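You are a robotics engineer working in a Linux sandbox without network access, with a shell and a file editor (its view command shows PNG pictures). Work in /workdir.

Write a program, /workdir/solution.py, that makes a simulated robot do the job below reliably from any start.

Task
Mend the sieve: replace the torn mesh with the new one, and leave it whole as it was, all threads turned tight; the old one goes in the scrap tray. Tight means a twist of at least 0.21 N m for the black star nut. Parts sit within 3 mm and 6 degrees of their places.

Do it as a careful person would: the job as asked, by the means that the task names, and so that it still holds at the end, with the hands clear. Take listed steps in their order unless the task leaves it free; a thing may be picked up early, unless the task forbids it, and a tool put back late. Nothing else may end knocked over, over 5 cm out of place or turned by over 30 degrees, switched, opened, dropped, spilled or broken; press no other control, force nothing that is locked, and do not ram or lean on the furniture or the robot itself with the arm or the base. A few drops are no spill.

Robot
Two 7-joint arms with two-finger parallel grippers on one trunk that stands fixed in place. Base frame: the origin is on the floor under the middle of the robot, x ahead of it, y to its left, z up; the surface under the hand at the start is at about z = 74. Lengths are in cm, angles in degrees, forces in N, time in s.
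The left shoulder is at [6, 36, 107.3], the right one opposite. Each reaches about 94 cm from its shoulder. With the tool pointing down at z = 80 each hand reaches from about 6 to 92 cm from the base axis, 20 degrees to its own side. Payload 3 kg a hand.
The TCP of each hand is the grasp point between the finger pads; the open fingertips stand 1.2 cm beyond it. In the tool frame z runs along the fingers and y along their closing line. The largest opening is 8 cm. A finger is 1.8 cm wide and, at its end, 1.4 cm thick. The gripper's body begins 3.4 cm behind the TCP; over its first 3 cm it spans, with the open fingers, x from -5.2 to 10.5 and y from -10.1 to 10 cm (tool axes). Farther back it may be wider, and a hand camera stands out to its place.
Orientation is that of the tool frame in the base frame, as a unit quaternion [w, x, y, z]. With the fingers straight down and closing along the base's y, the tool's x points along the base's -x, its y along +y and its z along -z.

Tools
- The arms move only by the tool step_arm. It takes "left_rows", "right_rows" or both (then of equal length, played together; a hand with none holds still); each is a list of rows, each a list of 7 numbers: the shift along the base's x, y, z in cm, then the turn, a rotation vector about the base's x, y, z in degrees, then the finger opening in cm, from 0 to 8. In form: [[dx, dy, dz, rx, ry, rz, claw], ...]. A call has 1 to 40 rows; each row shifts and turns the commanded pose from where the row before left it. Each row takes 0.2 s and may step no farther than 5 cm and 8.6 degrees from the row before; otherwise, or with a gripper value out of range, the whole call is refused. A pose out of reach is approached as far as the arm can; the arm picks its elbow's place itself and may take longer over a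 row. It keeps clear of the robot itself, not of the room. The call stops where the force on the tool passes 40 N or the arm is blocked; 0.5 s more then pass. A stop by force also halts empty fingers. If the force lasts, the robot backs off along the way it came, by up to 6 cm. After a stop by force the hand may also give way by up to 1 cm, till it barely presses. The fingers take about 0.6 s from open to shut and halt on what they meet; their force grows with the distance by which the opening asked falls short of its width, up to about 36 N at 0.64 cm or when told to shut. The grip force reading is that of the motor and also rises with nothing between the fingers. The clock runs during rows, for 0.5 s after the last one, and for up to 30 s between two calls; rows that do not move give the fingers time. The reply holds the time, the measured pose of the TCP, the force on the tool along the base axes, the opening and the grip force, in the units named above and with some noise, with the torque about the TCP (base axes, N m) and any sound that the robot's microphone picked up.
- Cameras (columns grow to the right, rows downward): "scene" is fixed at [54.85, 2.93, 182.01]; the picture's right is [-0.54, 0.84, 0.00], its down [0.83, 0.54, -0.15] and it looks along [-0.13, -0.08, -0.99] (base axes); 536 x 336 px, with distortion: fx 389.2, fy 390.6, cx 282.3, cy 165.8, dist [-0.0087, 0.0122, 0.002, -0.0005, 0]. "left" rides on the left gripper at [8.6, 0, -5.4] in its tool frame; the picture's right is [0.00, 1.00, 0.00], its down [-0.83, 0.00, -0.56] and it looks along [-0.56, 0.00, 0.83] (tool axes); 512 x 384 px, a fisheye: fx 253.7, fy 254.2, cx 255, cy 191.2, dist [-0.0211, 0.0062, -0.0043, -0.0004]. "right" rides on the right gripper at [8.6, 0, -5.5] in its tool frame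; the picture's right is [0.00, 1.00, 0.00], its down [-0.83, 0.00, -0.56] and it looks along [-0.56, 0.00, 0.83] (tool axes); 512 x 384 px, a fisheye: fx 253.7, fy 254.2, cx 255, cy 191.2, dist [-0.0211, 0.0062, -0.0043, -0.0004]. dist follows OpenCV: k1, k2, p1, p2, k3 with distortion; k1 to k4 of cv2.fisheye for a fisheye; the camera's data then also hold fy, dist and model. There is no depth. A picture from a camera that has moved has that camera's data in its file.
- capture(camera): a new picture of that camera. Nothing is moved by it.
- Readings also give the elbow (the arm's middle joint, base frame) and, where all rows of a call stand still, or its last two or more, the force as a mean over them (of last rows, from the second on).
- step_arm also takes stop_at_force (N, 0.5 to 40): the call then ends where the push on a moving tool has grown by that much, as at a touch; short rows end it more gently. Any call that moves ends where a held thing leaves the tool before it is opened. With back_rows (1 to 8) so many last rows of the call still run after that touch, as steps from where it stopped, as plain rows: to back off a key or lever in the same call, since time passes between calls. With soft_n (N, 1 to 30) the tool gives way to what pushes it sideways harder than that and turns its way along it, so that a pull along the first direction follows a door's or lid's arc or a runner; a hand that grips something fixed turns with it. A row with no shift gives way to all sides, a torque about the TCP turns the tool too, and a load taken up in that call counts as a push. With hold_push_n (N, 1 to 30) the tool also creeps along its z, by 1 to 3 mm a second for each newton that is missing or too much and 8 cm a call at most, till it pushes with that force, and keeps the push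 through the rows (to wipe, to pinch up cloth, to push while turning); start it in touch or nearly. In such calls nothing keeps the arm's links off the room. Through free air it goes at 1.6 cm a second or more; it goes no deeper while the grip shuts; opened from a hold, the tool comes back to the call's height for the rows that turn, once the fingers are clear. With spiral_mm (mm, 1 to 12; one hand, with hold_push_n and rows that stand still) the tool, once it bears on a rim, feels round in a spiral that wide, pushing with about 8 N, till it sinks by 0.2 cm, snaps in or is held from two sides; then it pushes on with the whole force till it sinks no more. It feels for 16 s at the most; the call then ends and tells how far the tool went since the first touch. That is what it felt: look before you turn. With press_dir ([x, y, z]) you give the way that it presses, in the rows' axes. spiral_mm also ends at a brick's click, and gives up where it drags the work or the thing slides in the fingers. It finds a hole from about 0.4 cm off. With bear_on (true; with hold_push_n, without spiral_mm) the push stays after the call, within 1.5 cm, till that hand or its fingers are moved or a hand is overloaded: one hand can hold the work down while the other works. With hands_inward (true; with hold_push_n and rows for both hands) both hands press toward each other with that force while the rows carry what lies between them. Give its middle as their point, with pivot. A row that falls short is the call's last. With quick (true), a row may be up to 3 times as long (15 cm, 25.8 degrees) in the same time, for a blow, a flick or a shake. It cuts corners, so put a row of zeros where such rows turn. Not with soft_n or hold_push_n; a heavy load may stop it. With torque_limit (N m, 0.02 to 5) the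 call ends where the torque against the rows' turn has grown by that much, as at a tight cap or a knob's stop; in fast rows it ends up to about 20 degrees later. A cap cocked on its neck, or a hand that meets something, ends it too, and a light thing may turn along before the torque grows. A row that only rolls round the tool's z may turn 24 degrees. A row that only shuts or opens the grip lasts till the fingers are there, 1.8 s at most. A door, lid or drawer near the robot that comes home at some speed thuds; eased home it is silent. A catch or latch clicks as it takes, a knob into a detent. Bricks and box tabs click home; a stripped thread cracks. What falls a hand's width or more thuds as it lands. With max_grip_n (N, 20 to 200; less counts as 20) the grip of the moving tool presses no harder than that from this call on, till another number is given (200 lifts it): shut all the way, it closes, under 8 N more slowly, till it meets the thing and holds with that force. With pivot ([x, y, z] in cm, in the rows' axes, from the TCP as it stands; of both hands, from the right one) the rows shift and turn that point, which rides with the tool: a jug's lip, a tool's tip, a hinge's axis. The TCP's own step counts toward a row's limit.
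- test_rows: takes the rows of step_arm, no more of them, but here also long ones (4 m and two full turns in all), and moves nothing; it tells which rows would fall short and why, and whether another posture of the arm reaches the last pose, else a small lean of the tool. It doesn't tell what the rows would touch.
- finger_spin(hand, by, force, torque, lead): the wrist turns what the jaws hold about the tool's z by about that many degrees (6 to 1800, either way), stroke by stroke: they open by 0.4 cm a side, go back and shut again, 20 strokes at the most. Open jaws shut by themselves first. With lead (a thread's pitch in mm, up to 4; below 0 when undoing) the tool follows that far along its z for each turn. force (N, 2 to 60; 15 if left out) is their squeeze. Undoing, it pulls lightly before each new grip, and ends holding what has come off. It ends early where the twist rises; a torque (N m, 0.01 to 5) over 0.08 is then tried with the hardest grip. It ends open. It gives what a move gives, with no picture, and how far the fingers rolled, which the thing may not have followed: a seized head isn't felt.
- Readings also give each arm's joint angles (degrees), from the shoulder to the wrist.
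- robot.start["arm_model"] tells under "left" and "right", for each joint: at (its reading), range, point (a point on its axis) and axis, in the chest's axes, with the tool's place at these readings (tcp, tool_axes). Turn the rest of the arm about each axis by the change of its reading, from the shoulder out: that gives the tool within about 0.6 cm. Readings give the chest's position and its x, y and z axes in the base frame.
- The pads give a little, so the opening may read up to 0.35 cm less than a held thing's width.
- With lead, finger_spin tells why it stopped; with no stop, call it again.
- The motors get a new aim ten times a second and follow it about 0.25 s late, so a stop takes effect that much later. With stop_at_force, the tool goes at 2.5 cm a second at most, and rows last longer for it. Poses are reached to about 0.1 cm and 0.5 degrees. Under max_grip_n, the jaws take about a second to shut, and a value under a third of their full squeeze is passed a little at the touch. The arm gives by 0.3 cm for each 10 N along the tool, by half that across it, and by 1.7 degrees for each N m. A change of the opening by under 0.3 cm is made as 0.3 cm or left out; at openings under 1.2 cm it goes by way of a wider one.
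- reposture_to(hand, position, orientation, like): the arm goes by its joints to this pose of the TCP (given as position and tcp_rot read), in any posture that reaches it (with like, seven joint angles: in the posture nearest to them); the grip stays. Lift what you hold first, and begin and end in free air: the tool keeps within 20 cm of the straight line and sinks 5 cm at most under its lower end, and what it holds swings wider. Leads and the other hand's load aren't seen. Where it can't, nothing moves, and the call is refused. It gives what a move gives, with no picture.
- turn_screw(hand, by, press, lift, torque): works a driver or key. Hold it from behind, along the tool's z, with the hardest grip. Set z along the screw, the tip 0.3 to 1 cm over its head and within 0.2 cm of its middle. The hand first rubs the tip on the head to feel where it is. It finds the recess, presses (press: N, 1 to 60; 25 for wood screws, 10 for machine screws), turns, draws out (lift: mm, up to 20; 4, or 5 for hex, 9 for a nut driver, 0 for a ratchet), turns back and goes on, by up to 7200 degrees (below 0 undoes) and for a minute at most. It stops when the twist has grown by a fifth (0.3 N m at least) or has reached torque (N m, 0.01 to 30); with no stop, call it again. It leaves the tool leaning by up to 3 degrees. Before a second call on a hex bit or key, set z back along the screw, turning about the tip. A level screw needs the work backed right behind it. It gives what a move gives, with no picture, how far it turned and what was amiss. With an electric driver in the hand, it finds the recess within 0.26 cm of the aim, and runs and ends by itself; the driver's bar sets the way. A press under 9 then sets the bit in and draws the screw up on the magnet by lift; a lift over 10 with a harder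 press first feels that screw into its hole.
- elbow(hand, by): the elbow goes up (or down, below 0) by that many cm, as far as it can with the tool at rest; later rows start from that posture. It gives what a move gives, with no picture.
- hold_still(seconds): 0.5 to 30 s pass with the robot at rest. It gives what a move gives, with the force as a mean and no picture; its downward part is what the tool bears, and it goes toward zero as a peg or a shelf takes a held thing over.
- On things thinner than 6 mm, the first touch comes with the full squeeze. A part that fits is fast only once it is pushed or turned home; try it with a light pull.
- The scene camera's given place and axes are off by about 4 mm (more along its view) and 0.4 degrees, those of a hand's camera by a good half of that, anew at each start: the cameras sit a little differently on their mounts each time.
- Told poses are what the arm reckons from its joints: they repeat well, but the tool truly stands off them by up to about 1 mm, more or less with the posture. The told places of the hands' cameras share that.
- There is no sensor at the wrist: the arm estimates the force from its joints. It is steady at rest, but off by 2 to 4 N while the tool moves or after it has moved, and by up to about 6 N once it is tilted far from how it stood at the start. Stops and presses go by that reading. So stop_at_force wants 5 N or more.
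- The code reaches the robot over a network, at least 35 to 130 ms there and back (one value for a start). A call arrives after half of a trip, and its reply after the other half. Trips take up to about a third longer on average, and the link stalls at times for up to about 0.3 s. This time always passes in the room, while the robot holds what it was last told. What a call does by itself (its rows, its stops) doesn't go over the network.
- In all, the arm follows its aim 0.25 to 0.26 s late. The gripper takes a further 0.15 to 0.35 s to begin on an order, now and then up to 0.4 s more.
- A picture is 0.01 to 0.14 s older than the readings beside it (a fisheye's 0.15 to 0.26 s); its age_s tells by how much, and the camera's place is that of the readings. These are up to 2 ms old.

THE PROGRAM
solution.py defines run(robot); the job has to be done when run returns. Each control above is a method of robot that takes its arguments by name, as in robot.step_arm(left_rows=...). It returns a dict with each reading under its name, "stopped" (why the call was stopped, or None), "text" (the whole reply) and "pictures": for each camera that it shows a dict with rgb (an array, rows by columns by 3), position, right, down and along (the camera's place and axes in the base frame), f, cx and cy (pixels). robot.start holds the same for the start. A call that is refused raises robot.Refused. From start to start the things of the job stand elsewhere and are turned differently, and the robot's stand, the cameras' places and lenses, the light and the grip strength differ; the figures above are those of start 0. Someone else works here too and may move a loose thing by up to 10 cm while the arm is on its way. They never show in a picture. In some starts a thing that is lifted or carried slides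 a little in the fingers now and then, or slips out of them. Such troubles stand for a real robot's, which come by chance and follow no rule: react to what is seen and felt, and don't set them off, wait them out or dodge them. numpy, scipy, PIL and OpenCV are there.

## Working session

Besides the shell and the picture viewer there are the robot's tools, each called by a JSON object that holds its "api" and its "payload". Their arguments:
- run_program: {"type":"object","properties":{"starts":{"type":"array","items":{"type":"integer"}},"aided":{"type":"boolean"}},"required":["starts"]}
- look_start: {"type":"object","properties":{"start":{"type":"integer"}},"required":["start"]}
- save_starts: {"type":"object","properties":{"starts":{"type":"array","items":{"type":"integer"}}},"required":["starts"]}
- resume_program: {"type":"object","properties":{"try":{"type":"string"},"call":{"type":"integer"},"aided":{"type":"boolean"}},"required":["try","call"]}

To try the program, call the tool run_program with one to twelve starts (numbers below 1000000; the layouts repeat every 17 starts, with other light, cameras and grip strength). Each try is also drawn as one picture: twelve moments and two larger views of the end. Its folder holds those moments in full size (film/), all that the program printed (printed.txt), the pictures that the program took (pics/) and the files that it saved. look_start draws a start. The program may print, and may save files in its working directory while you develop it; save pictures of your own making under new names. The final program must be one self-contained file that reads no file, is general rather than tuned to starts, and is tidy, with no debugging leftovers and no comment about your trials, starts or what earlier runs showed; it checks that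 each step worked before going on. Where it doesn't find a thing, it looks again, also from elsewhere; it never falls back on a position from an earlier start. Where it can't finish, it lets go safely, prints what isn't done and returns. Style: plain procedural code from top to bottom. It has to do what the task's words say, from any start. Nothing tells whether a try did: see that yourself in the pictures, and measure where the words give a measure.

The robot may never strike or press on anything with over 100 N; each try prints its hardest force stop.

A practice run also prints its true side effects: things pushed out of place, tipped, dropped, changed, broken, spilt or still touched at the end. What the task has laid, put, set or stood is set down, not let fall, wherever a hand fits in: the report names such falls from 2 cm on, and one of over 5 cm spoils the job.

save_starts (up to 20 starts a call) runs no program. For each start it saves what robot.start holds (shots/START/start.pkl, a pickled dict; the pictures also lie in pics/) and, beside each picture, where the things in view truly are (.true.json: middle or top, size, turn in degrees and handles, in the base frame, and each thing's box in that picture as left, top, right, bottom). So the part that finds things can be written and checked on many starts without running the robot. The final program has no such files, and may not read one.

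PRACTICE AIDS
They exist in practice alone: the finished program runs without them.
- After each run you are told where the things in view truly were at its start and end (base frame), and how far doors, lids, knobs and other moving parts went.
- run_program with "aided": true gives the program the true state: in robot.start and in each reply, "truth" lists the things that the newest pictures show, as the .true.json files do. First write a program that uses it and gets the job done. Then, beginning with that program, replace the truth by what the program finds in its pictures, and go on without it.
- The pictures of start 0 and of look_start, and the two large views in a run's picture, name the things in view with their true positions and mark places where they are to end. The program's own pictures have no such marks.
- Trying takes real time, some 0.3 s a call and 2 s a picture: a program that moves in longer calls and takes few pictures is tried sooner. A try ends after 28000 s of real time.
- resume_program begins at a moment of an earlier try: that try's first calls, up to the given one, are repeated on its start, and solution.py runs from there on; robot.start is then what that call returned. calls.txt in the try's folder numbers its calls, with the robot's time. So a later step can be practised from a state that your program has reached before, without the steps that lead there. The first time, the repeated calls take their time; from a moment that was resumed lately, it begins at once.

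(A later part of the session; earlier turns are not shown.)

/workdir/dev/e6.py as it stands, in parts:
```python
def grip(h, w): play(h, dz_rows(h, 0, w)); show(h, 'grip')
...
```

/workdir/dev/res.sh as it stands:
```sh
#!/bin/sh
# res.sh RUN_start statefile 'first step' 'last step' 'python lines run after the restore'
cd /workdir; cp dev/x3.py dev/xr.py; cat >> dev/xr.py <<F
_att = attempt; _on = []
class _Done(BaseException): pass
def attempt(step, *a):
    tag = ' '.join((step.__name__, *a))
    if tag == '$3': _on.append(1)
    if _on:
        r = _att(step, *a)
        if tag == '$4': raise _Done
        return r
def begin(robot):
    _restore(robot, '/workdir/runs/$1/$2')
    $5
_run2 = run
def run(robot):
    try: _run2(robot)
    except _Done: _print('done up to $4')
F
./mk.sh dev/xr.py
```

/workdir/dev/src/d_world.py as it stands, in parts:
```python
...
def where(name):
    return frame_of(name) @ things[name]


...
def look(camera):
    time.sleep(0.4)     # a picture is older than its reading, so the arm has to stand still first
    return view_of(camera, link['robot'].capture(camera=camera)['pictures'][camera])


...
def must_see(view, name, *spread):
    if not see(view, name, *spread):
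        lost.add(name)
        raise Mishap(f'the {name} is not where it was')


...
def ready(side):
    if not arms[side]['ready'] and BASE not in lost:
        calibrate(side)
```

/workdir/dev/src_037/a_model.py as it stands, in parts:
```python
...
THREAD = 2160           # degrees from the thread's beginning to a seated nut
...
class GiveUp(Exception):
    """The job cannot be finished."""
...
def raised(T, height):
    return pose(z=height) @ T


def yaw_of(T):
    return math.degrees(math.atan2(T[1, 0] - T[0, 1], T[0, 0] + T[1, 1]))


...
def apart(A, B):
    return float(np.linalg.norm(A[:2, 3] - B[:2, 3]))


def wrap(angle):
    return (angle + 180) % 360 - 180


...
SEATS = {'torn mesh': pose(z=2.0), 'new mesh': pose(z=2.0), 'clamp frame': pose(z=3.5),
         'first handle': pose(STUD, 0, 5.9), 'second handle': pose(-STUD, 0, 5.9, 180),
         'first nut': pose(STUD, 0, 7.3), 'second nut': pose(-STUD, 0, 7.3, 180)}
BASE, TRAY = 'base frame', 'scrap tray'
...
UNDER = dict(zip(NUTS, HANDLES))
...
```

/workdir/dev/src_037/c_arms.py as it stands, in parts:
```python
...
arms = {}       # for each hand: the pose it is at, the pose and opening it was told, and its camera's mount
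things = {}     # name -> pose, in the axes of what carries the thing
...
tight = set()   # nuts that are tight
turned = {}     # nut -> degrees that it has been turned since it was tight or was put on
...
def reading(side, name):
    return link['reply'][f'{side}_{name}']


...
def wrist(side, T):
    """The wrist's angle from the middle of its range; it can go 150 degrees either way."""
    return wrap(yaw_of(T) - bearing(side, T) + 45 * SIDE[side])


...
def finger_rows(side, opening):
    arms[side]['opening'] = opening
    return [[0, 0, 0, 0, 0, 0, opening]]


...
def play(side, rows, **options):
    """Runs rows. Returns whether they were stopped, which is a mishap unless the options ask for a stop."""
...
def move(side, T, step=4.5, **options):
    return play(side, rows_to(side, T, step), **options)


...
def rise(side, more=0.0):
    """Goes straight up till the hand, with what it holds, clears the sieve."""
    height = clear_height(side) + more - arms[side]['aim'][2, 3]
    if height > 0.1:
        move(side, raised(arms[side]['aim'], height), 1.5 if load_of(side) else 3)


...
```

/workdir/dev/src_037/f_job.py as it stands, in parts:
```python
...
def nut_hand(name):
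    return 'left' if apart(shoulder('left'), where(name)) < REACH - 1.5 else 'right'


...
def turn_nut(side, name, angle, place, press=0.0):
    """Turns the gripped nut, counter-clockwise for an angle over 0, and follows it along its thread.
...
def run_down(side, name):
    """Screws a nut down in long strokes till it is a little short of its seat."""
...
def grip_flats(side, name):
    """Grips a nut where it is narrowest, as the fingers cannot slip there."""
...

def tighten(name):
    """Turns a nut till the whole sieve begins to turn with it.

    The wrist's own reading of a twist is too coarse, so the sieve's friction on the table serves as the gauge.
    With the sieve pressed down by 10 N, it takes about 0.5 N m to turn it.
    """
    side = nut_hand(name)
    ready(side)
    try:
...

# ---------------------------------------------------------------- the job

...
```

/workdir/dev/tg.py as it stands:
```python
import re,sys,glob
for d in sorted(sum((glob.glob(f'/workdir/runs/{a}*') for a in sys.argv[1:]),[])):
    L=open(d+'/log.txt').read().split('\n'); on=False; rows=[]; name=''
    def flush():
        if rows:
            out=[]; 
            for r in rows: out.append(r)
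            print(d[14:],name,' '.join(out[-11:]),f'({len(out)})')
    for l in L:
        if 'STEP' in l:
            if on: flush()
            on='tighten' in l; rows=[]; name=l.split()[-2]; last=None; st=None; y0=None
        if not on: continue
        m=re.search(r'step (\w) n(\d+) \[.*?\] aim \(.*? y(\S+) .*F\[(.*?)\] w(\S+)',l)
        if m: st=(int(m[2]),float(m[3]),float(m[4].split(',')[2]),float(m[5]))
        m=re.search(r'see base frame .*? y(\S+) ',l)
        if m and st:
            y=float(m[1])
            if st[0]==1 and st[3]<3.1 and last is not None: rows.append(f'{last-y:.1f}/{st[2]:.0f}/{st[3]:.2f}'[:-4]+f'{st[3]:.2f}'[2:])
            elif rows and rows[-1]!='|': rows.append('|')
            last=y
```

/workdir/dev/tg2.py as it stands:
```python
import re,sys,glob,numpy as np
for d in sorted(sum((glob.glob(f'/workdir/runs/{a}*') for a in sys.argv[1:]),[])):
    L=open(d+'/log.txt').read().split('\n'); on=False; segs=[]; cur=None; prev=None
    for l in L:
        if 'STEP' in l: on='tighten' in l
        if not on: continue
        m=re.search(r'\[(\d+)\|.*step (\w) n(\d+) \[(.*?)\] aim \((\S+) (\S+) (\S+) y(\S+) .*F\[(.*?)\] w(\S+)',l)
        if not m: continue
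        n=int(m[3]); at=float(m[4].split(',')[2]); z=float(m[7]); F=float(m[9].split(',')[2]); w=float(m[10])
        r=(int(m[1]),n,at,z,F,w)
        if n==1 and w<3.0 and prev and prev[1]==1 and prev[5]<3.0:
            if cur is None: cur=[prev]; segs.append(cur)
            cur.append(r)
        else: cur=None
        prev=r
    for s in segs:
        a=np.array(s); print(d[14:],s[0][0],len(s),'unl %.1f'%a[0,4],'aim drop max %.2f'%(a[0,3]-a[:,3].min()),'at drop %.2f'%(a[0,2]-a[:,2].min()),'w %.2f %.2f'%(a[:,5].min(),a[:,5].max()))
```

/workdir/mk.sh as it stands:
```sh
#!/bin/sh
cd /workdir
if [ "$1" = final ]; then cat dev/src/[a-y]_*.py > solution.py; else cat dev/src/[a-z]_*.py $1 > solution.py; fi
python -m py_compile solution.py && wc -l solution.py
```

```bash
cd /workdir; cp -r dev/src dev/src_039; cat dev/ed.py; python - <<'E'
exec(open('dev/ed.py').read())
f='dev/src/f_job.py'
s=open(f).read()
a=s.index('def tighten(name):'); b=s.index('# ---------------------------------------------------------------- the job')
new='''def twist_hard(side, name):
    """Turns the gripped nut in small steps under a push of 10 N. Returns what gave way in the end, if anything did."""
    unloaded, pushes, yaws, widths = reading(side, 'force')[2], [], [], []
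    move(side, raised(arms[side]['aim'], -0.3))
    while True:
        must_see(look(side), BASE, 0.5)
        pushes.append(reading(side, 'force')[2] - unloaded)
        yaws.append(yaw_of(where(BASE)))
        widths.append(reading(side, 'gripper_width'))
        if np.median(pushes[-3:]) > 5 and wrap(yaws[-4:][0] - yaws[-1]) > 3:
            return 'sieve'
        if widths[-1] > min(widths) + 0.11:
            return 'fingers'
        if wrist(side, arms[side]['aim']) < -140:
            return None
        turn_nut(side, name, -6, where(name), float(np.clip(0.015 * (10 - pushes[-1]), -0.1, 0.1)))


def tighten(name):
    """Turns a nut till the whole sieve begins to turn with it, or its lobes have twice forced the fingers apart.

    The wrist's own reading of a twist is too coarse, so the sieve's friction on the table serves as the gauge.
    With the sieve pressed down, it takes about 0.5 N m to turn it, and about as much to beat the full grip.
    """
    side, gave_way = nut_hand(name), []
    ready(side)
    try:
        run_down(side, name)
    finally:
        if BASE in lost:        # the nut may have come to its seat early and swung the sieve round
            turned[name] = THREAD
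    things[UNDER[name]] = SEATS[UNDER[name]]
    while 'sieve' not in gave_way and gave_way.count('fingers') < 2:
        if len(gave_way) == 8:
            raise GiveUp(f'the {name} does not get tight')
        grip_flats(side, name)
        gave_way.append(twist_hard(side, name))
        move(side, raised(arms[side]['aim'], 0.3))
    play(side, finger_rows(side, 3.4))
    rise(side)
    tight.add(name)


'''
open(f,'w').write(s[:a]+new+s[b:])
E
./mk.sh; grep -n "STEP" runs/039_start1016/log.txt | tail -8; grep -n "STEP" runs/039_start1013/log.txt | tail -8;  grep -n "STEP" runs/039_start1019/log.txt | tail -6; cat dev/x3.py
```

```text
def sub(f,a,b):
    s=open('/workdir/dev/src/'+f).read(); assert s.count(a)==1,(f,a,s.count(a)); open('/workdir/dev/src/'+f,'w').write(s.replace(a,b))
def swap(f,start,end,new):
    s=open('/workdir/dev/src/'+f).read(); a=s.index(start); b=s.index(end,a+1) if end else len(s); open('/workdir/dev/src/'+f,'w').write(s[:a]+new+s[b:])
1732 solution.py
313:[264|436s] STEP put_on clamp frame
343:[291|473s] STEP put_on first handle
371:[315|509s] STEP put_on second handle
395:[335|535s] STEP put_on first nut
419:[355|558s] STEP tighten first nut
609:[528|768s] STEP put_on second nut
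654:[566|813s] STEP tighten second nut
791:[691|973s] STEP inspect
322:[270|412s] STEP put_on clamp frame
349:[294|440s] STEP put_on first handle
395:[335|527s] STEP put_on second handle
419:[355|552s] STEP put_on first nut
443:[375|574s] STEP tighten first nut
646:[555|792s] STEP put_on second nut
671:[575|815s] STEP tighten second nut
844:[729|1010s] STEP inspect
378:[316|484s] STEP put_on second handle
405:[339|523s] STEP put_on first nut
443:[372|568s] STEP tighten first nut
597:[514|732s] STEP put_on second nut
624:[536|757s] STEP tighten second nut
774:[673|921s] STEP inspect
def _restore(robot, f):
    link.update(robot=robot, mishaps=0)
    s = _pk.load(open(f, 'rb'))
    if isinstance(s, dict):
        for store, k in ((arms, 'arms'), (things, 'things'), (carrier, 'carrier'), (lost, 'lost')): store.clear(); store.update(s[k])
    else:
        for store, new in zip((arms, things, carrier, lost, table, turned, tight), s): store.clear(); store.update(new)
    take_reply(robot.start)
    for arm in arms.values(): arm['aim'] = arm['at']
def rep(tag, side='left'):
    r = link['reply']; _print(tag, f"t{r['t']:.1f}", r[side+'_position'], round(yaw_of(arms[side]['at']),1), round(tilt_of(arms[side]['at']),1), r[side+'_joint angles'], r[side+'_elbow'], r[side+'_force'], (r['stopped'] or '')[:70])
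```

```bash
cd /workdir; ls runs/039_start1016/state* | tail -5; sh dev/res.sh 039_start1016 state0355.pkl 'tighten first nut' 'inspect' 'pass'
```

```text
runs/039_start1016/state0335.pkl
runs/039_start1016/state0355.pkl
runs/039_start1016/state0528.pkl
runs/039_start1016/state0566.pkl
runs/039_start1016/state0691.pkl
1759 solution.py
```

{"api": "resume_program", "payload": {"try": "039_start1016", "call": 355}}

```text
start 1016: the program ran to its end; ended at 944 s after 300 calls; force stops 0; side effects: none; picture: runs/040_start1016/film.png
truly, at the start (base frame, cm): sieve base frame middle [68.4, 10.5, 78.6], turned -133.0 degrees; new mesh middle [68.6, 38.4, 76.4], turned -3.0 degrees; sieve clamp frame middle [68.4, 10.5, 78.9], turned -133.0 degrees; green sieve handle middle [76.3, 19.1, 81.3], turned 47.0 degrees; green sieve handle middle [60.4, 2.0, 81.3], turned -133.0 degrees; black star nut middle [75.2, 18.0, 82.1], turned -133.0 degrees; black star nut middle [61.5, 3.1, 82.1], turned -133.0 degrees; torn mesh middle [68.4, 10.5, 77.5], turned -133.0 degrees; scrap tray top [62.6, -19.6, 74.4], turned -98.0 degrees; mesh board middle [70.9, 45.6, 75.1], turned -110.0 degrees; scrap tray middle [62.6, -19.6, 75.7], turned -98.0 degrees
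truly, at the end (base frame, cm): sieve base frame middle [68.5, 10.3, 78.6], turned -148.0 degrees; new mesh middle [68.5, 10.3, 77.5], turned 32.0 degrees; sieve clamp frame middle [68.5, 10.3, 78.9], turned -148.0 degrees; green sieve handle middle [78.5, 16.5, 81.3], turned 31.0 degrees; green sieve handle middle [58.5, 4.1, 81.3], turned -150.0 degrees; black star nut middle [77.0, 15.7, 82.1], turned 100.0 degrees; black star nut middle [60.0, 4.9, 82.1], turned 93.0 degrees; torn mesh middle [62.6, -19.7, 75.9], turned -98.0 degrees; scrap tray top [62.6, -19.6, 74.4], turned -98.0 degrees; scrap tray middle [62.6, -19.6, 75.7], turned -98.0 degrees
done up to inspect
```

```bash
cd /workdir; python dev/tg.py 040; python dev/tg2.py 040; sh dev/res.sh 039_start1019 state0372.pkl 'tighten first nut' 'inspect' 'pass'
```

```text
040_start1016 first 0.0/10/72 0.0/11/72 0.1/13/72 0.0/10/72 -0.1/10/72 0.0/11/72 0.1/12/72 0.1/15/72 0.1/12/72 1.2/10/72 3.5/7/75 (33)
040_start1016 second 0.0/13/72 0.2/15/72 0.0/12/72 0.9/9/72 0.0/14/72 0.0/12/82 0.1/10/89 | -0.1/5/72 3.0/8/72 3.9/9/72 (40)
040_start1016 56 35 unl 1.7 aim drop max 0.30 at drop 0.17 w 2.72 2.79
040_start1016 200 38 unl 3.3 aim drop max 0.33 at drop 0.33 w 2.72 2.89
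040_start1016 285 5 unl 0.8 aim drop max 0.30 at drop 0.06 w 2.72 2.72
1759 solution.py
```

{"api": "resume_program", "payload": {"try": "039_start1019", "call": 372}}

```text
start 1019: the program ran to its end; ended at 922 s after 292 calls; force stops 0; side effects: none; picture: runs/041_start1019/film.png
truly, at the start (base frame, cm): sieve base frame middle [50.4, 4.8, 78.6], turned -114.0 degrees; new mesh middle [53.2, 44.9, 76.4], turned -55.0 degrees; sieve clamp frame middle [50.4, 4.8, 78.9], turned -114.0 degrees; green sieve handle middle [55.2, 15.5, 81.3], turned 66.0 degrees; green sieve handle middle [45.6, -5.9, 81.3], turned -114.0 degrees; black star nut middle [54.5, 14.0, 82.1], turned -114.0 degrees; black star nut middle [46.3, -4.4, 82.1], turned -114.0 degrees; torn mesh middle [50.4, 4.8, 77.5], turned -114.0 degrees; scrap tray top [57.6, -27.1, 74.4], turned -111.0 degrees; scrap tray middle [57.6, -27.1, 75.7], turned -111.0 degrees; mesh board middle [56.9, 43.4, 75.1], turned -95.0 degrees
truly, at the end (base frame, cm): sieve base frame middle [50.5, 5.3, 78.6], turned -125.0 degrees; new mesh middle [50.7, 5.3, 77.5], turned -125.0 degrees; sieve clamp frame middle [50.5, 5.3, 78.9], turned -125.0 degrees; green sieve handle middle [57.2, 14.9, 81.3], turned 54.0 degrees; green sieve handle middle [43.7, -4.3, 81.3], turned -126.0 degrees; black star nut middle [56.3, 13.6, 82.1], turned 69.0 degrees; black star nut middle [44.7, -3.0, 82.1], turned 139.0 degrees; torn mesh middle [57.1, -27.1, 75.9], turned -112.0 degrees; scrap tray top [57.6, -27.1, 74.4], turned -111.0 degrees; scrap tray middle [57.6, -27.1, 75.7], turned -111.0 degrees
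done up to inspect
```

```bash
cd /workdir; python dev/tg.py 041; ./mk.sh final; awk 'length>120' solution.py | wc -l; cat dev/src/a_model.py
```

```text
041_start1019 first 0.0/11/74 0.0/12/74 0.8/5/74 0.1/7/74 0.0/9/74 2.2/8/74 0.1/12/82 0.0/10/87 | 0.2/5/74 3.2/8/74 (39)
041_start1019 second 0.2/11/72 0.0/10/72 -0.1/11/72 0.0/10/72 -0.1/4/72 0.1/7/74 0.0/12/74 0.1/12/74 0.1/9/74 1.5/12/74 2.5/8/77 (33)
1664 solution.py
0
"""Mend the sieve: take it apart, swap the torn mesh for the new one and put it together again.

Poses are 4 x 4 matrices, in cm. A thing's pose stands at its foot, with x along its long side. A hand's pose
stands at its TCP, with z up the wrist, y along the closing line and x away from the camera.
"""
import math
import time
from itertools import islice

import cv2
import numpy as np
from scipy.ndimage import gaussian_filter
from scipy.optimize import least_squares
from scipy.spatial.transform import Rotation

TABLE = 74.0
STUD = 10.1             # a stud's distance from the middle of the sieve
STUD_TOP = 9.2
PITCH = 0.125           # of the studs' thread
THREAD = 2160           # degrees from the thread's beginning to a seated nut
RIDE = 0.7              # a free nut rests this much over its seat
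SAFE = 88.0             # at this height of the TCP the empty fingers clear everything
REACH = 78.5            # from the shoulder, with the fingers pointing down
UPPER_ARM, FOREARM, HAND = 32.66, 39.28, 20.7
SIDE = {'left': 1, 'right': -1}
OTHER = {'left': 'right', 'right': 'left'}
X, Y, Z = np.eye(3)
inv = np.linalg.inv


class Mishap(Exception):
    """A step went wrong in a way that allows another attempt."""


class GiveUp(Exception):
    """The job cannot be finished."""


# ---------------------------------------------------------------- poses

def pose(x=0.0, y=0.0, z=0.0, yaw=0.0):
    c, s = math.cos(math.radians(yaw)), math.sin(math.radians(yaw))
    return np.array([[c, -s, 0, x], [s, c, 0, y], [0, 0, 1, z], [0, 0, 0, 1.0]])


def nudged(T, step):
    """T, shifted by step[:3] and turned by the rotation vector step[3:] (degrees) in its own axes."""
    D = np.eye(4)
    D[:3, :3] = cv2.Rodrigues(np.radians(np.asarray(step[3:], float)))[0]
    D[:3, 3] = step[:3]
    return T @ D


def tipped(angle):
    """A turn about y, which leans z toward x."""
    return nudged(pose(), [0, 0, 0, 0, angle, 0])


def gap(A, B):
    """The step that nudges A onto B."""
    D = inv(A) @ B
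    return np.r_[D[:3, 3], Rotation.from_matrix(D[:3, :3]).as_rotvec(degrees=True)]


def carry(T, points):
    return np.asarray(points, float) @ T[:3, :3].T + T[:3, 3]


def raised(T, height):
    return pose(z=height) @ T


def yaw_of(T):
    return math.degrees(math.atan2(T[1, 0] - T[0, 1], T[0, 0] + T[1, 1]))


def tilt_of(T):
    return math.degrees(math.acos(min(1.0, max(-1.0, T[2, 2]))))


def apart(A, B):
    return float(np.linalg.norm(A[:2, 3] - B[:2, 3]))


def wrap(angle):
    return (angle + 180) % 360 - 180


# ---------------------------------------------------------------- shapes
# A shape holds points along its edges and boxes for its bulk. A row of its edges is: point, direction,
# the normals of the two faces that meet there, and the radius by which the edge is rounded.

def edge(a, b, n1, n2, step, radius=0.0):
    a, b = np.array(a, float), np.array(b, float)
    length = np.linalg.norm(b - a)
    count = max(1, int(length / step))
    return [[*(a + (b - a) * (i + 0.5) / count), *((b - a) / length), *n1, *n2, radius] for i in range(count)]


def prism(corners, z0, z1, step, parts='top foot sides', hole=False):
    corners = np.array(corners, float)
    sides = np.roll(corners, -1, 0) - corners
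    normals = np.c_[sides[:, 1], -sides[:, 0], 0 * sides[:, 0]] / np.linalg.norm(sides, axis=1)[:, None]
    normals *= -1 if hole else 1
    rows = []
    for i, (p, q) in enumerate(zip(corners, corners + sides)):
        if 'top' in parts:
            rows += edge([*p, z1], [*q, z1], Z, normals[i], step)
        if 'foot' in parts:
            rows += edge([*p, z0], [*q, z0], -Z, normals[i], step)
        if 'sides' in parts:
            rows += edge([*p, z0], [*p, z1], normals[i - 1], normals[i], step, 1e-4 * (len(corners) > 4))
    return rows


def rect(x0, x1, y0, y1):
    return [(x0, y0), (x1, y0), (x1, y1), (x0, y1)]


def ring(x, radius, count, lobe=0.0):
    angles = np.arange(count) * 2 * np.pi / count
    radii = radius - lobe * np.cos(6 * angles)
    return np.c_[x + radii * np.cos(angles), radii * np.sin(angles)]


def underside(radius, count):
    """A circle that shows only from below."""
    return [[*row[:9], *-Z, 0.0] for row in prism(ring(0, radius, count), 0, 0, 1, 'foot')]


def rounded_box(box, radius, step):
    lo, hi = np.array(box[::2]) + radius, np.array(box[1::2]) - radius
    rows = []
    for k in np.flatnonzero(hi - lo > 0.05):
        i, j = (k + 1) % 3, (k + 2) % 3
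        for si, sj in ((-1, -1), (-1, 1), (1, -1), (1, 1)):
            a = lo.copy()
            a[i], a[j] = (hi if si > 0 else lo)[i], (hi if sj > 0 else lo)[j]
            rows += edge(a, a + (hi - lo) * np.eye(3)[k], si * np.eye(3)[i], sj * np.eye(3)[j], step, radius)
    return rows


def walls(x, y, xi, yi, z0, z1):
    return [(-x, -xi, -y, y, z0, z1), (xi, x, -y, y, z0, z1), (-x, x, -y, -yi, z0, z1), (-x, x, yi, y, z0, z1)]


def lattice(xs, ys, z):
    return np.array([(x, y, z) for x in xs for y in ys], float)


def shape(rows, boxes, **more):
    boxes = np.array(boxes, float).reshape(-1, 3, 2)
    return dict(rows=np.array(rows), lo=boxes[:, :, 0] + 0.04, hi=boxes[:, :, 1] - 0.04, **more)


# A colour is the middle and the spread of: brightness, red less green, green less blue, all against the table.
WOOD = ((1.0, 0.2, 0.28), (0.6, 0.25, 0.15))
GREEN = ((0.7, -0.42, 0.36), (0.7, 0.28, 0.35))
BLACK = ((0.25, 0.0, 0.03), (0.35, 0.25, 0.3))
RED = ((0.7, 1.1, 0.08), (0.6, 0.55, 0.3))
GAUZE = ((0.7, 0.3, 0.08), (0.8, 0.9, 0.4))


def base_shape():
    rows = prism(rect(-12, 12, -8, 8), 0, 3.5, 0.41) + prism(rect(-8.2, 8.2, -6.1, 6.1), 0, 3.5, 0.47, 'top', True)
    boxes = walls(12, 8, 8.2, 6.1, 0, 3.5)
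    for s in (-1, 1):
        x = s * STUD
        rows += rounded_box((x - 0.39, x + 0.39, -0.39, 0.39, 6.1, STUD_TOP), 0.39, 0.27)
        rows += prism(ring(x, 0.35, 12), 0, STUD_TOP, 1, 'top')
        rows += edge((-7.7, s * 5.4, 2), (7.7, s * 5.4, 2), Z, -s * Y, 0.47)
        boxes.append((x - 0.4, x + 0.4, -0.4, 0.4, 0, STUD_TOP))
    return shape(rows, boxes, top=3.5, period=180, colour=WOOD, face=lattice(range(-11, 12, 2), (-7, 7), 3.5))


def clamp_shape():
    rows = prism(rect(-12, 12, -8, 8), 0, 2.4, 0.41) + prism(rect(-8.2, 8.2, -5.4, 5.4), 0, 2.4, 0.47, 'top', True)
    boxes = walls(12, 8, 8.2, 6.1, 0, 2.4) + walls(12, 8, 8.2, 5.4, 1.5, 2.4)[2:]
    for s in (-1, 1):
        rows += prism(ring(s * STUD, 0.5, 16), 0, 2.4, 1, 'top', True)
        for q in (-1, 1):
            rib = (*sorted((s * 8.6, s * 11.7)), *sorted((q * 2.6, q * 3.1)), 2.4, 2.9)
            rows += prism(rect(*rib[:4]), 2.4, 2.9, 0.37, 'top')
            boxes.append(rib)
    return shape(rows, boxes, top=2.4, period=180, colour=WOOD, face=lattice(range(-11, 12, 2), (-6.7, 6.7), 2.4))


def mesh_shape():
    rows = prism(rect(-8.05, 8.05, -5.95, 5.95), 0, 3, 0.43)
    rows += prism(rect(-7.77, 7.77, -5.67, 5.67), 0.1, 3, 0.43, 'top foot', True)
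    boxes = walls(8.05, 5.95, 7.77, 5.67, 0, 3) + [(-8, 8, -5.9, 5.9, -0.1, 0)]
    return shape(rows, boxes, top=3.0, period=180, colour=GAUZE, face=lattice(range(-6, 7, 3), (-4, 0, 4), 0.2))


def tray_shape():
    rows = prism(rect(-11.9, 11.9, -9.4, 9.4), 0, 3.5, 0.43, 'top foot')
    return shape(rows, walls(11.9, 9.4, 11.6, 9.1, 0, 3.5), top=3.5, period=180, colour=RED,
                 face=lattice(range(-10, 11, 4), (-7.5, 0, 7.5), 0.4))


def handle_shape():
    plate, bar = (-1.6, 3.4, -2.5, 2.5, 0, 1.4), (3.4, 4.8, -2.5, 2.5, 0, 2.8)
    rows = prism(rect(*plate[:4]), 0, 1.4, 0.21) + rounded_box(bar, 0.42, 0.21)
    rows += prism(ring(0, 0.5, 16), 0, 1.4, 1, 'top', True) + underside(0.5, 16)
    face = lattice((-1.1, 0, 1.2, 2.5, 4.1), (-2, -1, 1, 2), 1.4)
    face[-4:, 2] = 2.8
    return shape(rows, [plate, bar], top=1.4, period=360, colour=GREEN, face=face)


def nut_shape():
    rows = prism(ring(0, 1.446, 36, 0.06), 0.63, 1.6, 0.3, 'foot sides')
    rows += prism(ring(0, 1.316, 36, 0.06), 0, 1.6, 0.3, 'top') + prism(ring(0, 0.42, 16), 0, 1.6, 1, 'top', True)
    rows += prism(ring(0, 0.9, 24), 0, 0.4, 0.13, 'sides') + underside(0.9, 24) + underside(0.4, 16)
    boxes = [(-x, x, -y, y, 0.63, 1.6) for x, y in ((0.95, 0.95), (1.25, 0.5), (0.5, 1.25))]
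    return shape(rows, boxes, top=1.6, period=60, colour=BLACK, face=np.c_[ring(0, 1.0, 12), np.full(12, 1.3)])


def gripper_shape(width, body=()):
    """The fingers, which widen toward the top, and the boxes of the body."""
    boxes = [(-1.1, 1.1, *sorted((s * (width / 2 + inner), s * (width / 2 + outer))), low, high) for s in (-1, 1)
             for inner, outer, low, high in ((-0.1, 1.5, -1.3, 1.2), (0.3, 2.1, 1.0, 2.0), (0.6, 2.8, 1.5, 4.0))]
    return shape([], [*boxes, *body])


def joined(parts):
    """One shape of several (shape, pose) that stand square; it is searched for by the last one's top."""
    rows, lo, hi = [], [], []
    for part, T in parts:
        r = part['rows']
        rows.append(np.c_[carry(T, r[:, :3]), (r[:, 3:12].reshape(-1, 3) @ T[:3, :3].T).reshape(-1, 9), r[:, 12]])
        a, b = carry(T, part['lo']), carry(T, part['hi'])
        lo.append(np.minimum(a, b))
        hi.append(np.maximum(a, b))
    return dict(part, rows=np.vstack(rows), lo=np.vstack(lo), hi=np.vstack(hi), top=part['top'] + T[2, 3],
                face=carry(T, part['face']))


SHAPES = dict(base=base_shape(), clamp=clamp_shape(), mesh=mesh_shape(), tray=tray_shape(), handle=handle_shape(),
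              nut=nut_shape())
KIND = {'base frame': 'base', 'scrap tray': 'tray', 'torn mesh': 'mesh', 'new mesh': 'mesh', 'clamp frame': 'clamp',
        'first handle': 'handle', 'second handle': 'handle', 'first nut': 'nut', 'second nut': 'nut'}
SEATS = {'torn mesh': pose(z=2.0), 'new mesh': pose(z=2.0), 'clamp frame': pose(z=3.5),
         'first handle': pose(STUD, 0, 5.9), 'second handle': pose(-STUD, 0, 5.9, 180),
         'first nut': pose(STUD, 0, 7.3), 'second nut': pose(-STUD, 0, 7.3, 180)}
BASE, TRAY = 'base frame', 'scrap tray'
NUTS, HANDLES = ('first nut', 'second nut'), ('first handle', 'second handle')
UNDER = dict(zip(NUTS, HANDLES))
LEANING = pose(1.9) @ tipped(8) @ pose(-1.9)    # a loose handle tips over the clamp frame's edge

# How each kind is gripped: the hand's poses on it, the opening to come with, and the widths that show it is held.
GRIPS = dict(
    nut=([pose(z=1.55, yaw=a) for a in range(0, 360, 30)], 4.0, (2.5, 3.1)),
    handle=([pose(0.3, 0, 1.9, a) for a in (0, 180)], 6.0, (4.6, 6.6)),
    clamp=([pose(0, y, 2.6, a) for y in (-6.7, 6.7) for a in (0, 180)], 3.7, (2.25, 2.8)),
    mesh=([pose(0, y, 3.0, a) @ pose(1.0) for y in (-5.8, 5.8) for a in (0, 180)], 1.8, (0.08, 0.6)))
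# Further lines along which the small parts can be pinched, as poses with y along the line.
PINCHES = dict(nut=[pose(z=1.0, yaw=a) for a in range(0, 360, 30)],
               handle=[pose(x, 0, 0.7, a) for x in (1.6, -0.6, 4.1) for a in (0, 180)]
               + [pose(1.6, y, 0.7, a) for y in (0, -1.6, 1.6) for a in (90, 270)])
BODY = [(-5.2, 3.4, -10.1, 10.1, 3.4, 12), (-10.5, -7, -4, 4, 4.6, 12), (-10.5, 5.2, -10.1, 10.1, 5.7, 12),
        (-9, 9, -9, 9, 14, 30)]
# For the parts that can topple: the middle, and the tilt at which they rest upside down.
TOPPLING = dict(nut=((0, 0, 0.9), 180), handle=((1.6, 0, 0.9), 164))
# For each way that they lie: the hand's lean as it begins to roll one over, and the tilt at which it sets it down.
# A handle that stands on edge needs to go only well past its point of balance.
ROLLS = {('nut', 90): (-35, 0), ('nut', 180): (-30, 95), ('handle', 90): (-30, 30), ('handle', 164): (-37, 90)}
# How far over its resting place each kind first meets the sieve.
ENTRY = dict(nut=STUD_TOP - 7.3 - RIDE, handle=STUD_TOP - 5.9, clamp=STUD_TOP - 3.5, mesh=1.5)


def lowest(kind, T):
    rows = SHAPES[kind]['rows']
    return (carry(T, rows[:, :3])[:, 2] - rows[:, 12]).min()
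```

{"api": "run_program", "payload": {"starts": [1024,1025,1026,1027,1028,1029,1030,1031,1032,1033,1034,1035]}}

```text
start 1024: the program ran to its end; ended at 1011 s after 708 calls; force stops 0; side effects: none; picture: runs/042_start1024/film.png
truly, at the start (base frame, cm): sieve base frame middle [54.4, 5.7, 78.6], turned -90.0 degrees; new mesh middle [50.0, 33.4, 76.4], turned -132.0 degrees; sieve clamp frame middle [54.4, 5.7, 78.9], turned -90.0 degrees; green sieve handle middle [54.4, 17.4, 81.3], turned 90.0 degrees; green sieve handle middle [54.3, -6.0, 81.3], turned -90.0 degrees; black star nut middle [54.4, 15.8, 82.1], turned -90.0 degrees; black star nut middle [54.3, -4.4, 82.1], turned -90.0 degrees; torn mesh middle [54.4, 5.7, 77.5], turned -90.0 degrees; scrap tray top [48.0, -21.5, 74.4], turned -85.0 degrees; scrap tray middle [48.0, -21.5, 75.7], turned -85.0 degrees; mesh board middle [55.2, 40.3, 75.1], turned -86.0 degrees
truly, at the end (base frame, cm): sieve base frame middle [54.9, 5.7, 78.6], turned -100.0 degrees; new mesh middle [55.0, 5.6, 77.5], turned -100.0 degrees; sieve clamp frame middle [55.0, 5.6, 78.9], turned -100.0 degrees; green sieve handle middle [57.0, 17.2, 81.3], turned 79.0 degrees; green sieve handle middle [52.9, -5.9, 81.3], turned -101.0 degrees; black star nut middle [56.7, 15.6, 82.1], turned -151.0 degrees; black star nut middle [53.2, -4.3, 82.1], turned 167.0 degrees; torn mesh middle [48.1, -21.6, 75.9], turned -85.0 degrees; scrap tray top [48.0, -21.5, 74.4], turned -85.0 degrees
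The sieve is mended.

start 1025: the program ran to its end; ended at 958 s after 712 calls; force stops 1, the hardest at 40 N; side effects: none; picture: runs/042_start1025/film.png
truly, at the start (base frame, cm): sieve base frame middle [55.5, 15.3, 78.6], turned -68.0 degrees; new mesh middle [53.3, 44.3, 76.4], turned -89.0 degrees; sieve clamp frame middle [55.5, 15.3, 78.9], turned -68.0 degrees; green sieve handle middle [51.2, 26.2, 81.3], turned 112.0 degrees; green sieve handle middle [59.8, 4.4, 81.3], turned -68.0 degrees; black star nut middle [51.8, 24.7, 82.1], turned -68.0 degrees; black star nut middle [59.2, 5.9, 82.1], turned -68.0 degrees; torn mesh middle [55.5, 15.3, 77.5], turned -68.0 degrees; scrap tray top [62.5, -16.1, 74.4], turned -114.0 degrees; scrap tray middle [62.5, -16.1, 75.7], turned -114.0 degrees; mesh board middle [61.3, 46.6, 75.1], turned -94.0 degrees
truly, at the end (base frame, cm): sieve base frame middle [55.3, 14.9, 78.6], turned -82.0 degrees; new mesh middle [55.4, 14.9, 77.5], turned -82.0 degrees; sieve clamp frame middle [55.4, 14.9, 78.9], turned -82.0 degrees; green sieve handle middle [53.7, 26.6, 81.3], turned 97.0 degrees; green sieve handle middle [57.0, 3.3, 81.3], turned -82.0 degrees; black star nut middle [53.9, 24.9, 82.1], turned 178.0 degrees; black star nut middle [56.7, 4.9, 82.1], turned -171.0 degrees; torn mesh middle [62.5, -15.8, 75.9], turned -114.0 degrees; scrap tray top [62.5, -16.1, 74.4], turned -114.0 degrees
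Trying again: stopped in row 1 (left hand): the force on the tool passed its limit at 40 N (the readings are from after the stop); the commanded pose is now the measured one
The sieve is mended.

start 1026: the program ran to its end; ended at 1023 s after 759 calls; force stops 0; side effects: none; picture: runs/042_start1026/film.png
truly, at the start (base frame, cm): sieve base frame middle [56.4, 16.5, 78.6], turned -61.0 degrees; new mesh middle [54.3, 53.3, 76.4], turned -97.0 degrees; sieve clamp frame middle [56.4, 16.5, 78.9], turned -61.0 degrees; green sieve handle middle [50.9, 26.7, 81.3], turned 119.0 degrees; green sieve handle middle [62.0, 6.2, 81.3], turned -61.0 degrees; black star nut middle [51.6, 25.3, 82.1], turned -61.0 degrees; black star nut middle [61.3, 7.6, 82.1], turned -61.0 degrees; torn mesh middle [56.4, 16.5, 77.5], turned -61.0 degrees; scrap tray top [51.8, -12.0, 74.4], turned -89.0 degrees; scrap tray middle [51.8, -12.0, 75.7], turned -89.0 degrees; mesh board middle [55.4, 51.9, 75.1], turned -93.0 degrees
truly, at the end (base frame, cm): sieve base frame middle [56.9, 16.1, 78.6], turned -75.0 degrees; new mesh middle [56.9, 16.1, 77.5], turned -75.0 degrees; sieve clamp frame middle [56.9, 16.0, 78.9], turned -75.0 degrees; green sieve handle middle [53.9, 27.4, 81.3], turned 104.0 degrees; green sieve handle middle [59.9, 4.7, 81.3], turned -75.0 degrees; black star nut middle [54.3, 25.8, 82.1], turned -178.0 degrees; black star nut middle [59.6, 6.3, 82.1], turned 162.0 degrees; torn mesh middle [51.8, -12.3, 75.9], turned -89.0 degrees; scrap tray top [51.8, -12.0, 74.4], turned -89.0 degrees
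The sieve is mended.

start 1027: the program ran to its end; ended at 943 s after 658 calls; force stops 0; side effects: none; picture: runs/042_start1027/film.png
truly, at the start (base frame, cm): sieve base frame middle [59.8, 17.8, 78.6], turned -44.0 degrees; new mesh middle [63.7, 51.8, 76.4], turned 94.0 degrees; sieve clamp frame middle [59.8, 17.8, 78.9], turned -44.0 degrees; green sieve handle middle [51.3, 25.9, 81.3], turned 136.0 degrees; green sieve handle middle [68.3, 9.8, 81.3], turned -44.0 degrees; black star nut middle [52.5, 24.8, 82.1], turned -44.0 degrees; black star nut middle [67.1, 10.9, 82.1], turned -44.0 degrees; torn mesh middle [59.8, 17.8, 77.5], turned -44.0 degrees; scrap tray top [63.5, -16.0, 74.4], turned -103.0 degrees; scrap tray middle [63.5, -16.0, 75.7], turned -103.0 degrees; mesh board middle [59.2, 48.4, 75.1], turned -89.0 degrees
truly, at the end (base frame, cm): sieve base frame middle [60.0, 18.2, 78.6], turned -54.0 degrees; new mesh middle [60.0, 18.1, 77.5], turned 126.0 degrees; sieve clamp frame middle [60.0, 18.1, 78.9], turned -54.0 degrees; green sieve handle middle [53.1, 27.6, 81.3], turned 126.0 degrees; green sieve handle middle [66.9, 8.7, 81.3], turned -54.0 degrees; black star nut middle [54.1, 26.4, 82.1], turned 118.0 degrees; black star nut middle [66.0, 10.0, 82.1], turned -169.0 degrees; torn mesh middle [63.3, -16.5, 75.9], turned -103.0 degrees; scrap tray top [63.5, -16.0, 74.4], turned -103.0 degrees
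The sieve is mended.

start 1028: the program ran to its end; ended at 919 s after 663 calls; force stops 0; side effects: none; picture: runs/042_start1028/film.png
truly, at the start (base frame, cm): sieve base frame middle [66.5, 13.2, 78.6], turned -110.0 degrees; new mesh middle [65.7, 48.9, 76.4], turned 173.0 degrees; sieve clamp frame middle [66.5, 13.2, 78.9], turned -110.0 degrees; green sieve handle middle [70.5, 24.2, 81.3], turned 70.0 degrees; green sieve handle middle [62.5, 2.2, 81.3], turned -110.0 degrees; black star nut middle [70.0, 22.7, 82.1], turned -110.0 degrees; black star nut middle [63.0, 3.7, 82.1], turned -110.0 degrees; torn mesh middle [66.5, 13.2, 77.5], turned -110.0 degrees; scrap tray top [65.0, -17.8, 74.4], turned -90.0 degrees; scrap tray middle [65.0, -17.8, 75.7], turned -90.0 degrees; mesh board middle [60.5, 46.6, 75.1], turned -93.0 degrees
truly, at the end (base frame, cm): sieve base frame middle [66.4, 13.1, 78.6], turned -120.0 degrees; new mesh middle [66.3, 13.0, 77.5], turned 60.0 degrees; sieve clamp frame middle [66.3, 13.1, 78.9], turned -120.0 degrees; green sieve handle middle [72.2, 23.3, 81.3], turned 60.0 degrees; green sieve handle middle [60.5, 2.9, 81.3], turned -121.0 degrees; black star nut middle [71.4, 21.8, 82.1], turned 134.0 degrees; black star nut middle [61.3, 4.4, 82.1], turned 147.0 degrees; torn mesh middle [64.9, -18.0, 75.9], turned -90.0 degrees; scrap tray top [65.0, -17.8, 74.4], turned -90.0 degrees
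Trying again: the base frame is not where it was
The sieve is mended.

start 1029: the program ran to its end; ended at 967 s after 679 calls; force stops 0; side effects: none; picture: runs/042_start1029/film.png
truly, at the start (base frame, cm): sieve base frame middle [62.6, 11.6, 78.6], turned -73.0 degrees; new mesh middle [59.7, 47.4, 76.4], turned -62.0 degrees; sieve clamp frame middle [62.6, 11.6, 78.9], turned -73.0 degrees; green sieve handle middle [59.1, 22.8, 81.3], turned 107.0 degrees; green sieve handle middle [66.1, 0.4, 81.3], turned -73.0 degrees; black star nut middle [59.6, 21.2, 82.1], turned -73.0 degrees; black star nut middle [65.6, 1.9, 82.1], turned -73.0 degrees; torn mesh middle [62.6, 11.6, 77.5], turned -73.0 degrees; scrap tray top [53.8, -20.6, 74.4], turned -99.0 degrees; scrap tray middle [53.8, -20.6, 75.7], turned -99.0 degrees; mesh board middle [60.2, 44.8, 75.1], turned -93.0 degrees
truly, at the end (base frame, cm): sieve base frame middle [63.7, 12.1, 78.6], turned -86.0 degrees; new mesh middle [63.8, 12.1, 77.5], turned -86.0 degrees; sieve clamp frame middle [63.7, 12.2, 78.9], turned -86.0 degrees; green sieve handle middle [62.8, 23.8, 81.3], turned 93.0 degrees; green sieve handle middle [64.5, 0.4, 81.3], turned -87.0 degrees; black star nut middle [63.0, 22.2, 82.1], turned 167.0 degrees; black star nut middle [64.4, 2.0, 82.1], turned -92.0 degrees; torn mesh middle [53.8, -20.3, 75.9], turned -99.0 degrees; scrap tray top [53.8, -20.6, 74.4], turned -99.0 degrees
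The sieve is mended.

start 1030: the program ran to its end; ended at 1075 s after 753 calls; force stops 0; side effects: none; picture: runs/042_start1030/film.png
truly, at the start (base frame, cm): sieve base frame middle [47.6, 14.4, 78.6], turned -85.0 degrees; new mesh middle [54.4, 41.6, 76.4], turned 115.0 degrees; sieve clamp frame middle [47.6, 14.4, 78.9], turned -85.0 degrees; green sieve handle middle [46.6, 26.1, 81.3], turned 95.0 degrees; green sieve handle middle [48.6, 2.8, 81.3], turned -85.0 degrees; black star nut middle [46.8, 24.5, 82.1], turned -85.0 degrees; black star nut middle [48.4, 4.4, 82.1], turned -85.0 degrees; torn mesh middle [47.6, 14.4, 77.5], turned -85.0 degrees; scrap tray top [48.3, -15.6, 74.4], turned -113.0 degrees; mesh board middle [52.4, 50.5, 75.1], turned -83.0 degrees; scrap tray middle [48.3, -15.6, 75.7], turned -113.0 degrees
truly, at the end (base frame, cm): sieve base frame middle [48.7, 14.9, 78.6], turned -100.0 degrees; new mesh middle [48.7, 14.9, 77.5], turned 80.0 degrees; sieve clamp frame middle [48.8, 15.0, 78.9], turned -100.0 degrees; green sieve handle middle [50.9, 26.5, 81.3], turned 79.0 degrees; green sieve handle middle [46.6, 3.4, 81.3], turned -102.0 degrees; black star nut middle [50.5, 24.9, 82.1], turned 122.0 degrees; black star nut middle [47.0, 5.0, 82.1], turned -150.0 degrees; torn mesh middle [48.1, -15.8, 75.9], turned -113.0 degrees; scrap tray top [48.3, -15.6, 74.4], turned -113.0 degrees
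Trying again: something lies under the torn mesh
Trying again: the second nut slipped out of the fingers
The sieve is mended.

start 1031: the program ran to its end; ended at 993 s after 703 calls; force stops 0; side effects: none; picture: runs/042_start1031/film.png
truly, at the start (base frame, cm): sieve base frame middle [56.1, 18.3, 78.6], turned -69.0 degrees; new mesh middle [52.1, 58.6, 76.4], turned -161.0 degrees; sieve clamp frame middle [56.1, 18.3, 78.9], turned -69.0 degrees; green sieve handle middle [51.8, 29.2, 81.3], turned 111.0 degrees; green sieve handle middle [60.4, 7.4, 81.3], turned -69.0 degrees; black star nut middle [52.4, 27.7, 82.1], turned -69.0 degrees; black star nut middle [59.8, 8.9, 82.1], turned -69.0 degrees; torn mesh middle [56.1, 18.3, 77.5], turned -69.0 degrees; scrap tray top [52.3, -16.5, 74.4], turned -89.0 degrees; scrap tray middle [52.3, -16.5, 75.7], turned -89.0 degrees; mesh board middle [51.8, 52.7, 75.1], turned -84.0 degrees
truly, at the end (base frame, cm): sieve base frame middle [56.0, 18.4, 78.6], turned -76.0 degrees; new mesh middle [56.1, 18.4, 77.5], turned 104.0 degrees; sieve clamp frame middle [56.0, 18.4, 78.9], turned -77.0 degrees; green sieve handle middle [53.3, 29.8, 81.3], turned 103.0 degrees; green sieve handle middle [58.7, 7.0, 81.3], turned -77.0 degrees; black star nut middle [53.7, 28.3, 82.1], turned 177.0 degrees; black star nut middle [58.4, 8.6, 82.1], turned -174.0 degrees; torn mesh middle [52.2, -16.9, 75.9], turned -89.0 degrees; scrap tray top [52.3, -16.5, 74.4], turned -89.0 degrees
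Trying again: the second handle is not where it was
The sieve is mended.

start 1032: the program ran to its end; ended at 990 s after 681 calls; force stops 0; side effects: none; picture: runs/042_start1032/film.png
truly, at the start (base frame, cm): sieve base frame middle [54.9, 13.3, 78.6], turned -75.0 degrees; new mesh middle [55.6, 44.1, 76.4], turned -67.0 degrees; sieve clamp frame middle [54.9, 13.3, 78.9], turned -75.0 degrees; green sieve handle middle [52.0, 24.6, 81.3], turned 105.0 degrees; green sieve handle middle [57.9, 1.9, 81.3], turned -75.0 degrees; black star nut middle [52.4, 23.0, 82.1], turned -75.0 degrees; black star nut middle [57.5, 3.5, 82.1], turned -75.0 degrees; torn mesh middle [54.9, 13.3, 77.5], turned -75.0 degrees; scrap tray top [60.9, -20.0, 74.4], turned -86.0 degrees; scrap tray middle [60.9, -20.0, 75.7], turned -86.0 degrees; mesh board middle [59.7, 48.4, 75.1], turned -87.0 degrees
truly, at the end (base frame, cm): sieve base frame middle [54.9, 13.6, 78.6], turned -83.0 degrees; new mesh middle [54.9, 13.6, 77.5], turned -83.0 degrees; sieve clamp frame middle [54.9, 13.6, 78.9], turned -83.0 degrees; green sieve handle middle [53.5, 25.2, 81.3], turned 96.0 degrees; green sieve handle middle [56.3, 2.0, 81.3], turned -83.0 degrees; black star nut middle [53.6, 23.6, 82.1], turned -176.0 degrees; black star nut middle [56.1, 3.5, 82.1], turned 178.0 degrees; torn mesh middle [60.8, -20.3, 75.9], turned -85.0 degrees; scrap tray top [60.9, -20.0, 74.4], turned -86.0 degrees
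The sieve is mended.

start 1033: the program ran to its end; ended at 1045 s after 716 calls; force stops 0; side effects: none; picture: runs/042_start1033/film.png
truly, at the start (base frame, cm): sieve base frame middle [68.4, 10.5, 78.6], turned -133.0 degrees; new mesh middle [68.6, 38.3, 76.4], turned -3.0 degrees; sieve clamp frame middle [68.4, 10.5, 78.9], turned -133.0 degrees; green sieve handle middle [76.3, 19.1, 81.3], turned 47.0 degrees; green sieve handle middle [60.4, 1.9, 81.3], turned -133.0 degrees; black star nut middle [75.2, 17.9, 82.1], turned -133.0 degrees; black star nut middle [61.5, 3.1, 82.1], turned -133.0 degrees; torn mesh middle [68.4, 10.5, 77.5], turned -133.0 degrees; scrap tray top [62.6, -19.6, 74.4], turned -98.0 degrees; scrap tray middle [62.6, -19.6, 75.7], turned -98.0 degrees; mesh board middle [70.9, 45.6, 75.1], turned -110.0 degrees
truly, at the end (base frame, cm): sieve base frame middle [67.9, 10.9, 78.6], turned -144.0 degrees; new mesh middle [68.0, 10.8, 77.5], turned 36.0 degrees; sieve clamp frame middle [67.9, 10.8, 78.9], turned -144.0 degrees; green sieve handle middle [77.5, 17.7, 81.3], turned 34.0 degrees; green sieve handle middle [58.4, 4.0, 81.3], turned -145.0 degrees; black star nut middle [76.0, 16.9, 82.1], turned 82.0 degrees; black star nut middle [59.8, 4.9, 82.1], turned 123.0 degrees; torn mesh middle [62.5, -19.7, 75.9], turned -99.0 degrees; scrap tray top [62.6, -19.6, 74.4], turned -98.0 degrees
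Trying again: the first handle slipped out of the fingers
Trying again: the first handle needed another grip
Trying again: the second handle needed another grip
The sieve is mended.

start 1034: the program ran to its end; ended at 995 s after 688 calls; force stops 0; side effects: none; picture: runs/042_start1034/film.png
truly, at the start (base frame, cm): sieve base frame middle [70.2, 5.0, 78.6], turned -128.0 degrees; new mesh middle [58.0, 32.9, 76.4], turned -52.0 degrees; sieve clamp frame middle [70.2, 5.0, 78.9], turned -128.0 degrees; green sieve handle middle [77.5, 14.2, 81.3], turned 52.0 degrees; green sieve handle middle [63.0, -4.2, 81.3], turned -128.0 degrees; black star nut middle [76.5, 13.0, 82.1], turned -128.0 degrees; black star nut middle [64.0, -2.9, 82.1], turned -128.0 degrees; torn mesh middle [70.2, 5.0, 77.5], turned -128.0 degrees; scrap tray top [62.7, -23.2, 74.4], turned -89.0 degrees; scrap tray middle [62.7, -23.2, 75.7], turned -89.0 degrees; mesh board middle [59.4, 36.6, 75.1], turned -87.0 degrees
truly, at the end (base frame, cm): sieve base frame middle [71.2, 4.4, 78.6], turned -138.0 degrees; new mesh middle [71.2, 4.5, 77.5], turned -138.0 degrees; sieve clamp frame middle [71.2, 4.4, 78.9], turned -138.0 degrees; green sieve handle middle [79.9, 12.3, 81.3], turned 41.0 degrees; green sieve handle middle [62.5, -3.4, 81.3], turned -138.0 degrees; black star nut middle [78.8, 11.1, 82.1], turned 108.0 degrees; black star nut middle [63.7, -2.3, 82.1], turned 123.0 degrees; torn mesh middle [62.6, -23.0, 75.9], turned -89.0 degrees; scrap tray top [62.7, -23.2, 74.4], turned -89.0 degrees
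Trying again: the clamp frame needed another grip
Trying again: the clamp frame needed another grip
Trying again: the clamp frame needed another grip
The sieve is mended.

start 1035: the program ran to its end; ended at 909 s after 651 calls; force stops 0; side effects: none; picture: runs/042_start1035/film.png
truly, at the start (base frame, cm): sieve base frame middle [61.7, 15.3, 78.6], turned -64.0 degrees; new mesh middle [72.6, 46.5, 76.4], turned 61.0 degrees; sieve clamp frame middle [61.7, 15.3, 78.9], turned -64.0 degrees; green sieve handle middle [56.6, 25.8, 81.3], turned 116.0 degrees; green sieve handle middle [66.8, 4.8, 81.3], turned -64.0 degrees; black star nut middle [57.3, 24.4, 82.1], turned -64.0 degrees; black star nut middle [66.1, 6.2, 82.1], turned -64.0 degrees; torn mesh middle [61.7, 15.3, 77.5], turned -64.0 degrees; scrap tray top [63.7, -13.5, 74.4], turned -94.0 degrees; scrap tray middle [63.7, -13.5, 75.7], turned -94.0 degrees; mesh board middle [64.0, 52.9, 75.1], turned -98.0 degrees
truly, at the end (base frame, cm): sieve base frame middle [61.8, 15.8, 78.6], turned -75.0 degrees; new mesh middle [61.8, 15.8, 77.5], turned 105.0 degrees; sieve clamp frame middle [61.7, 15.8, 78.9], turned -75.0 degrees; green sieve handle middle [58.6, 27.1, 81.3], turned 105.0 degrees; green sieve handle middle [64.7, 4.5, 81.3], turned -76.0 degrees; black star nut middle [59.2, 25.5, 82.1], turned -180.0 degrees; black star nut middle [64.4, 6.0, 82.1], turned -173.0 degrees; torn mesh middle [63.5, -13.6, 75.9], turned -95.0 degrees; scrap tray top [63.7, -13.5, 74.4], turned -94.0 degrees
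The sieve is mended.
```

```bash
cd /workdir; cp solution.py dev/final_042.py; grep -n -i "force on the tool passed" runs/042_start1025/calls.txt | head; head -5 runs/042_start1025/calls.txt; cat runs/042_start1025/printed.txt; ls runs/042_start1025 runs/042_start1025/film
```

```text
1 8.2 s reposture_to
2 9.0 s step_arm
3 10.9 s step_arm
4 11.6 s step_arm
5 12.1 s capture
Trying again: stopped in row 1 (left hand): the force on the tool passed its limit at 40 N (the readings are from after the stop); the commanded pose is now the measured one
The sieve is mended.
runs/042_start1025:
calls.txt
film
film.png
pics
printed.txt
solution.py

runs/042_start1025/film:
00_0s.png
01_39s.png
02_78s.png
03_117s.png
04_172s.png
05_246s.png
06_307s.png
07_423s.png
08_581s.png
09_717s.png
10_843s.png
11_958s.png
```

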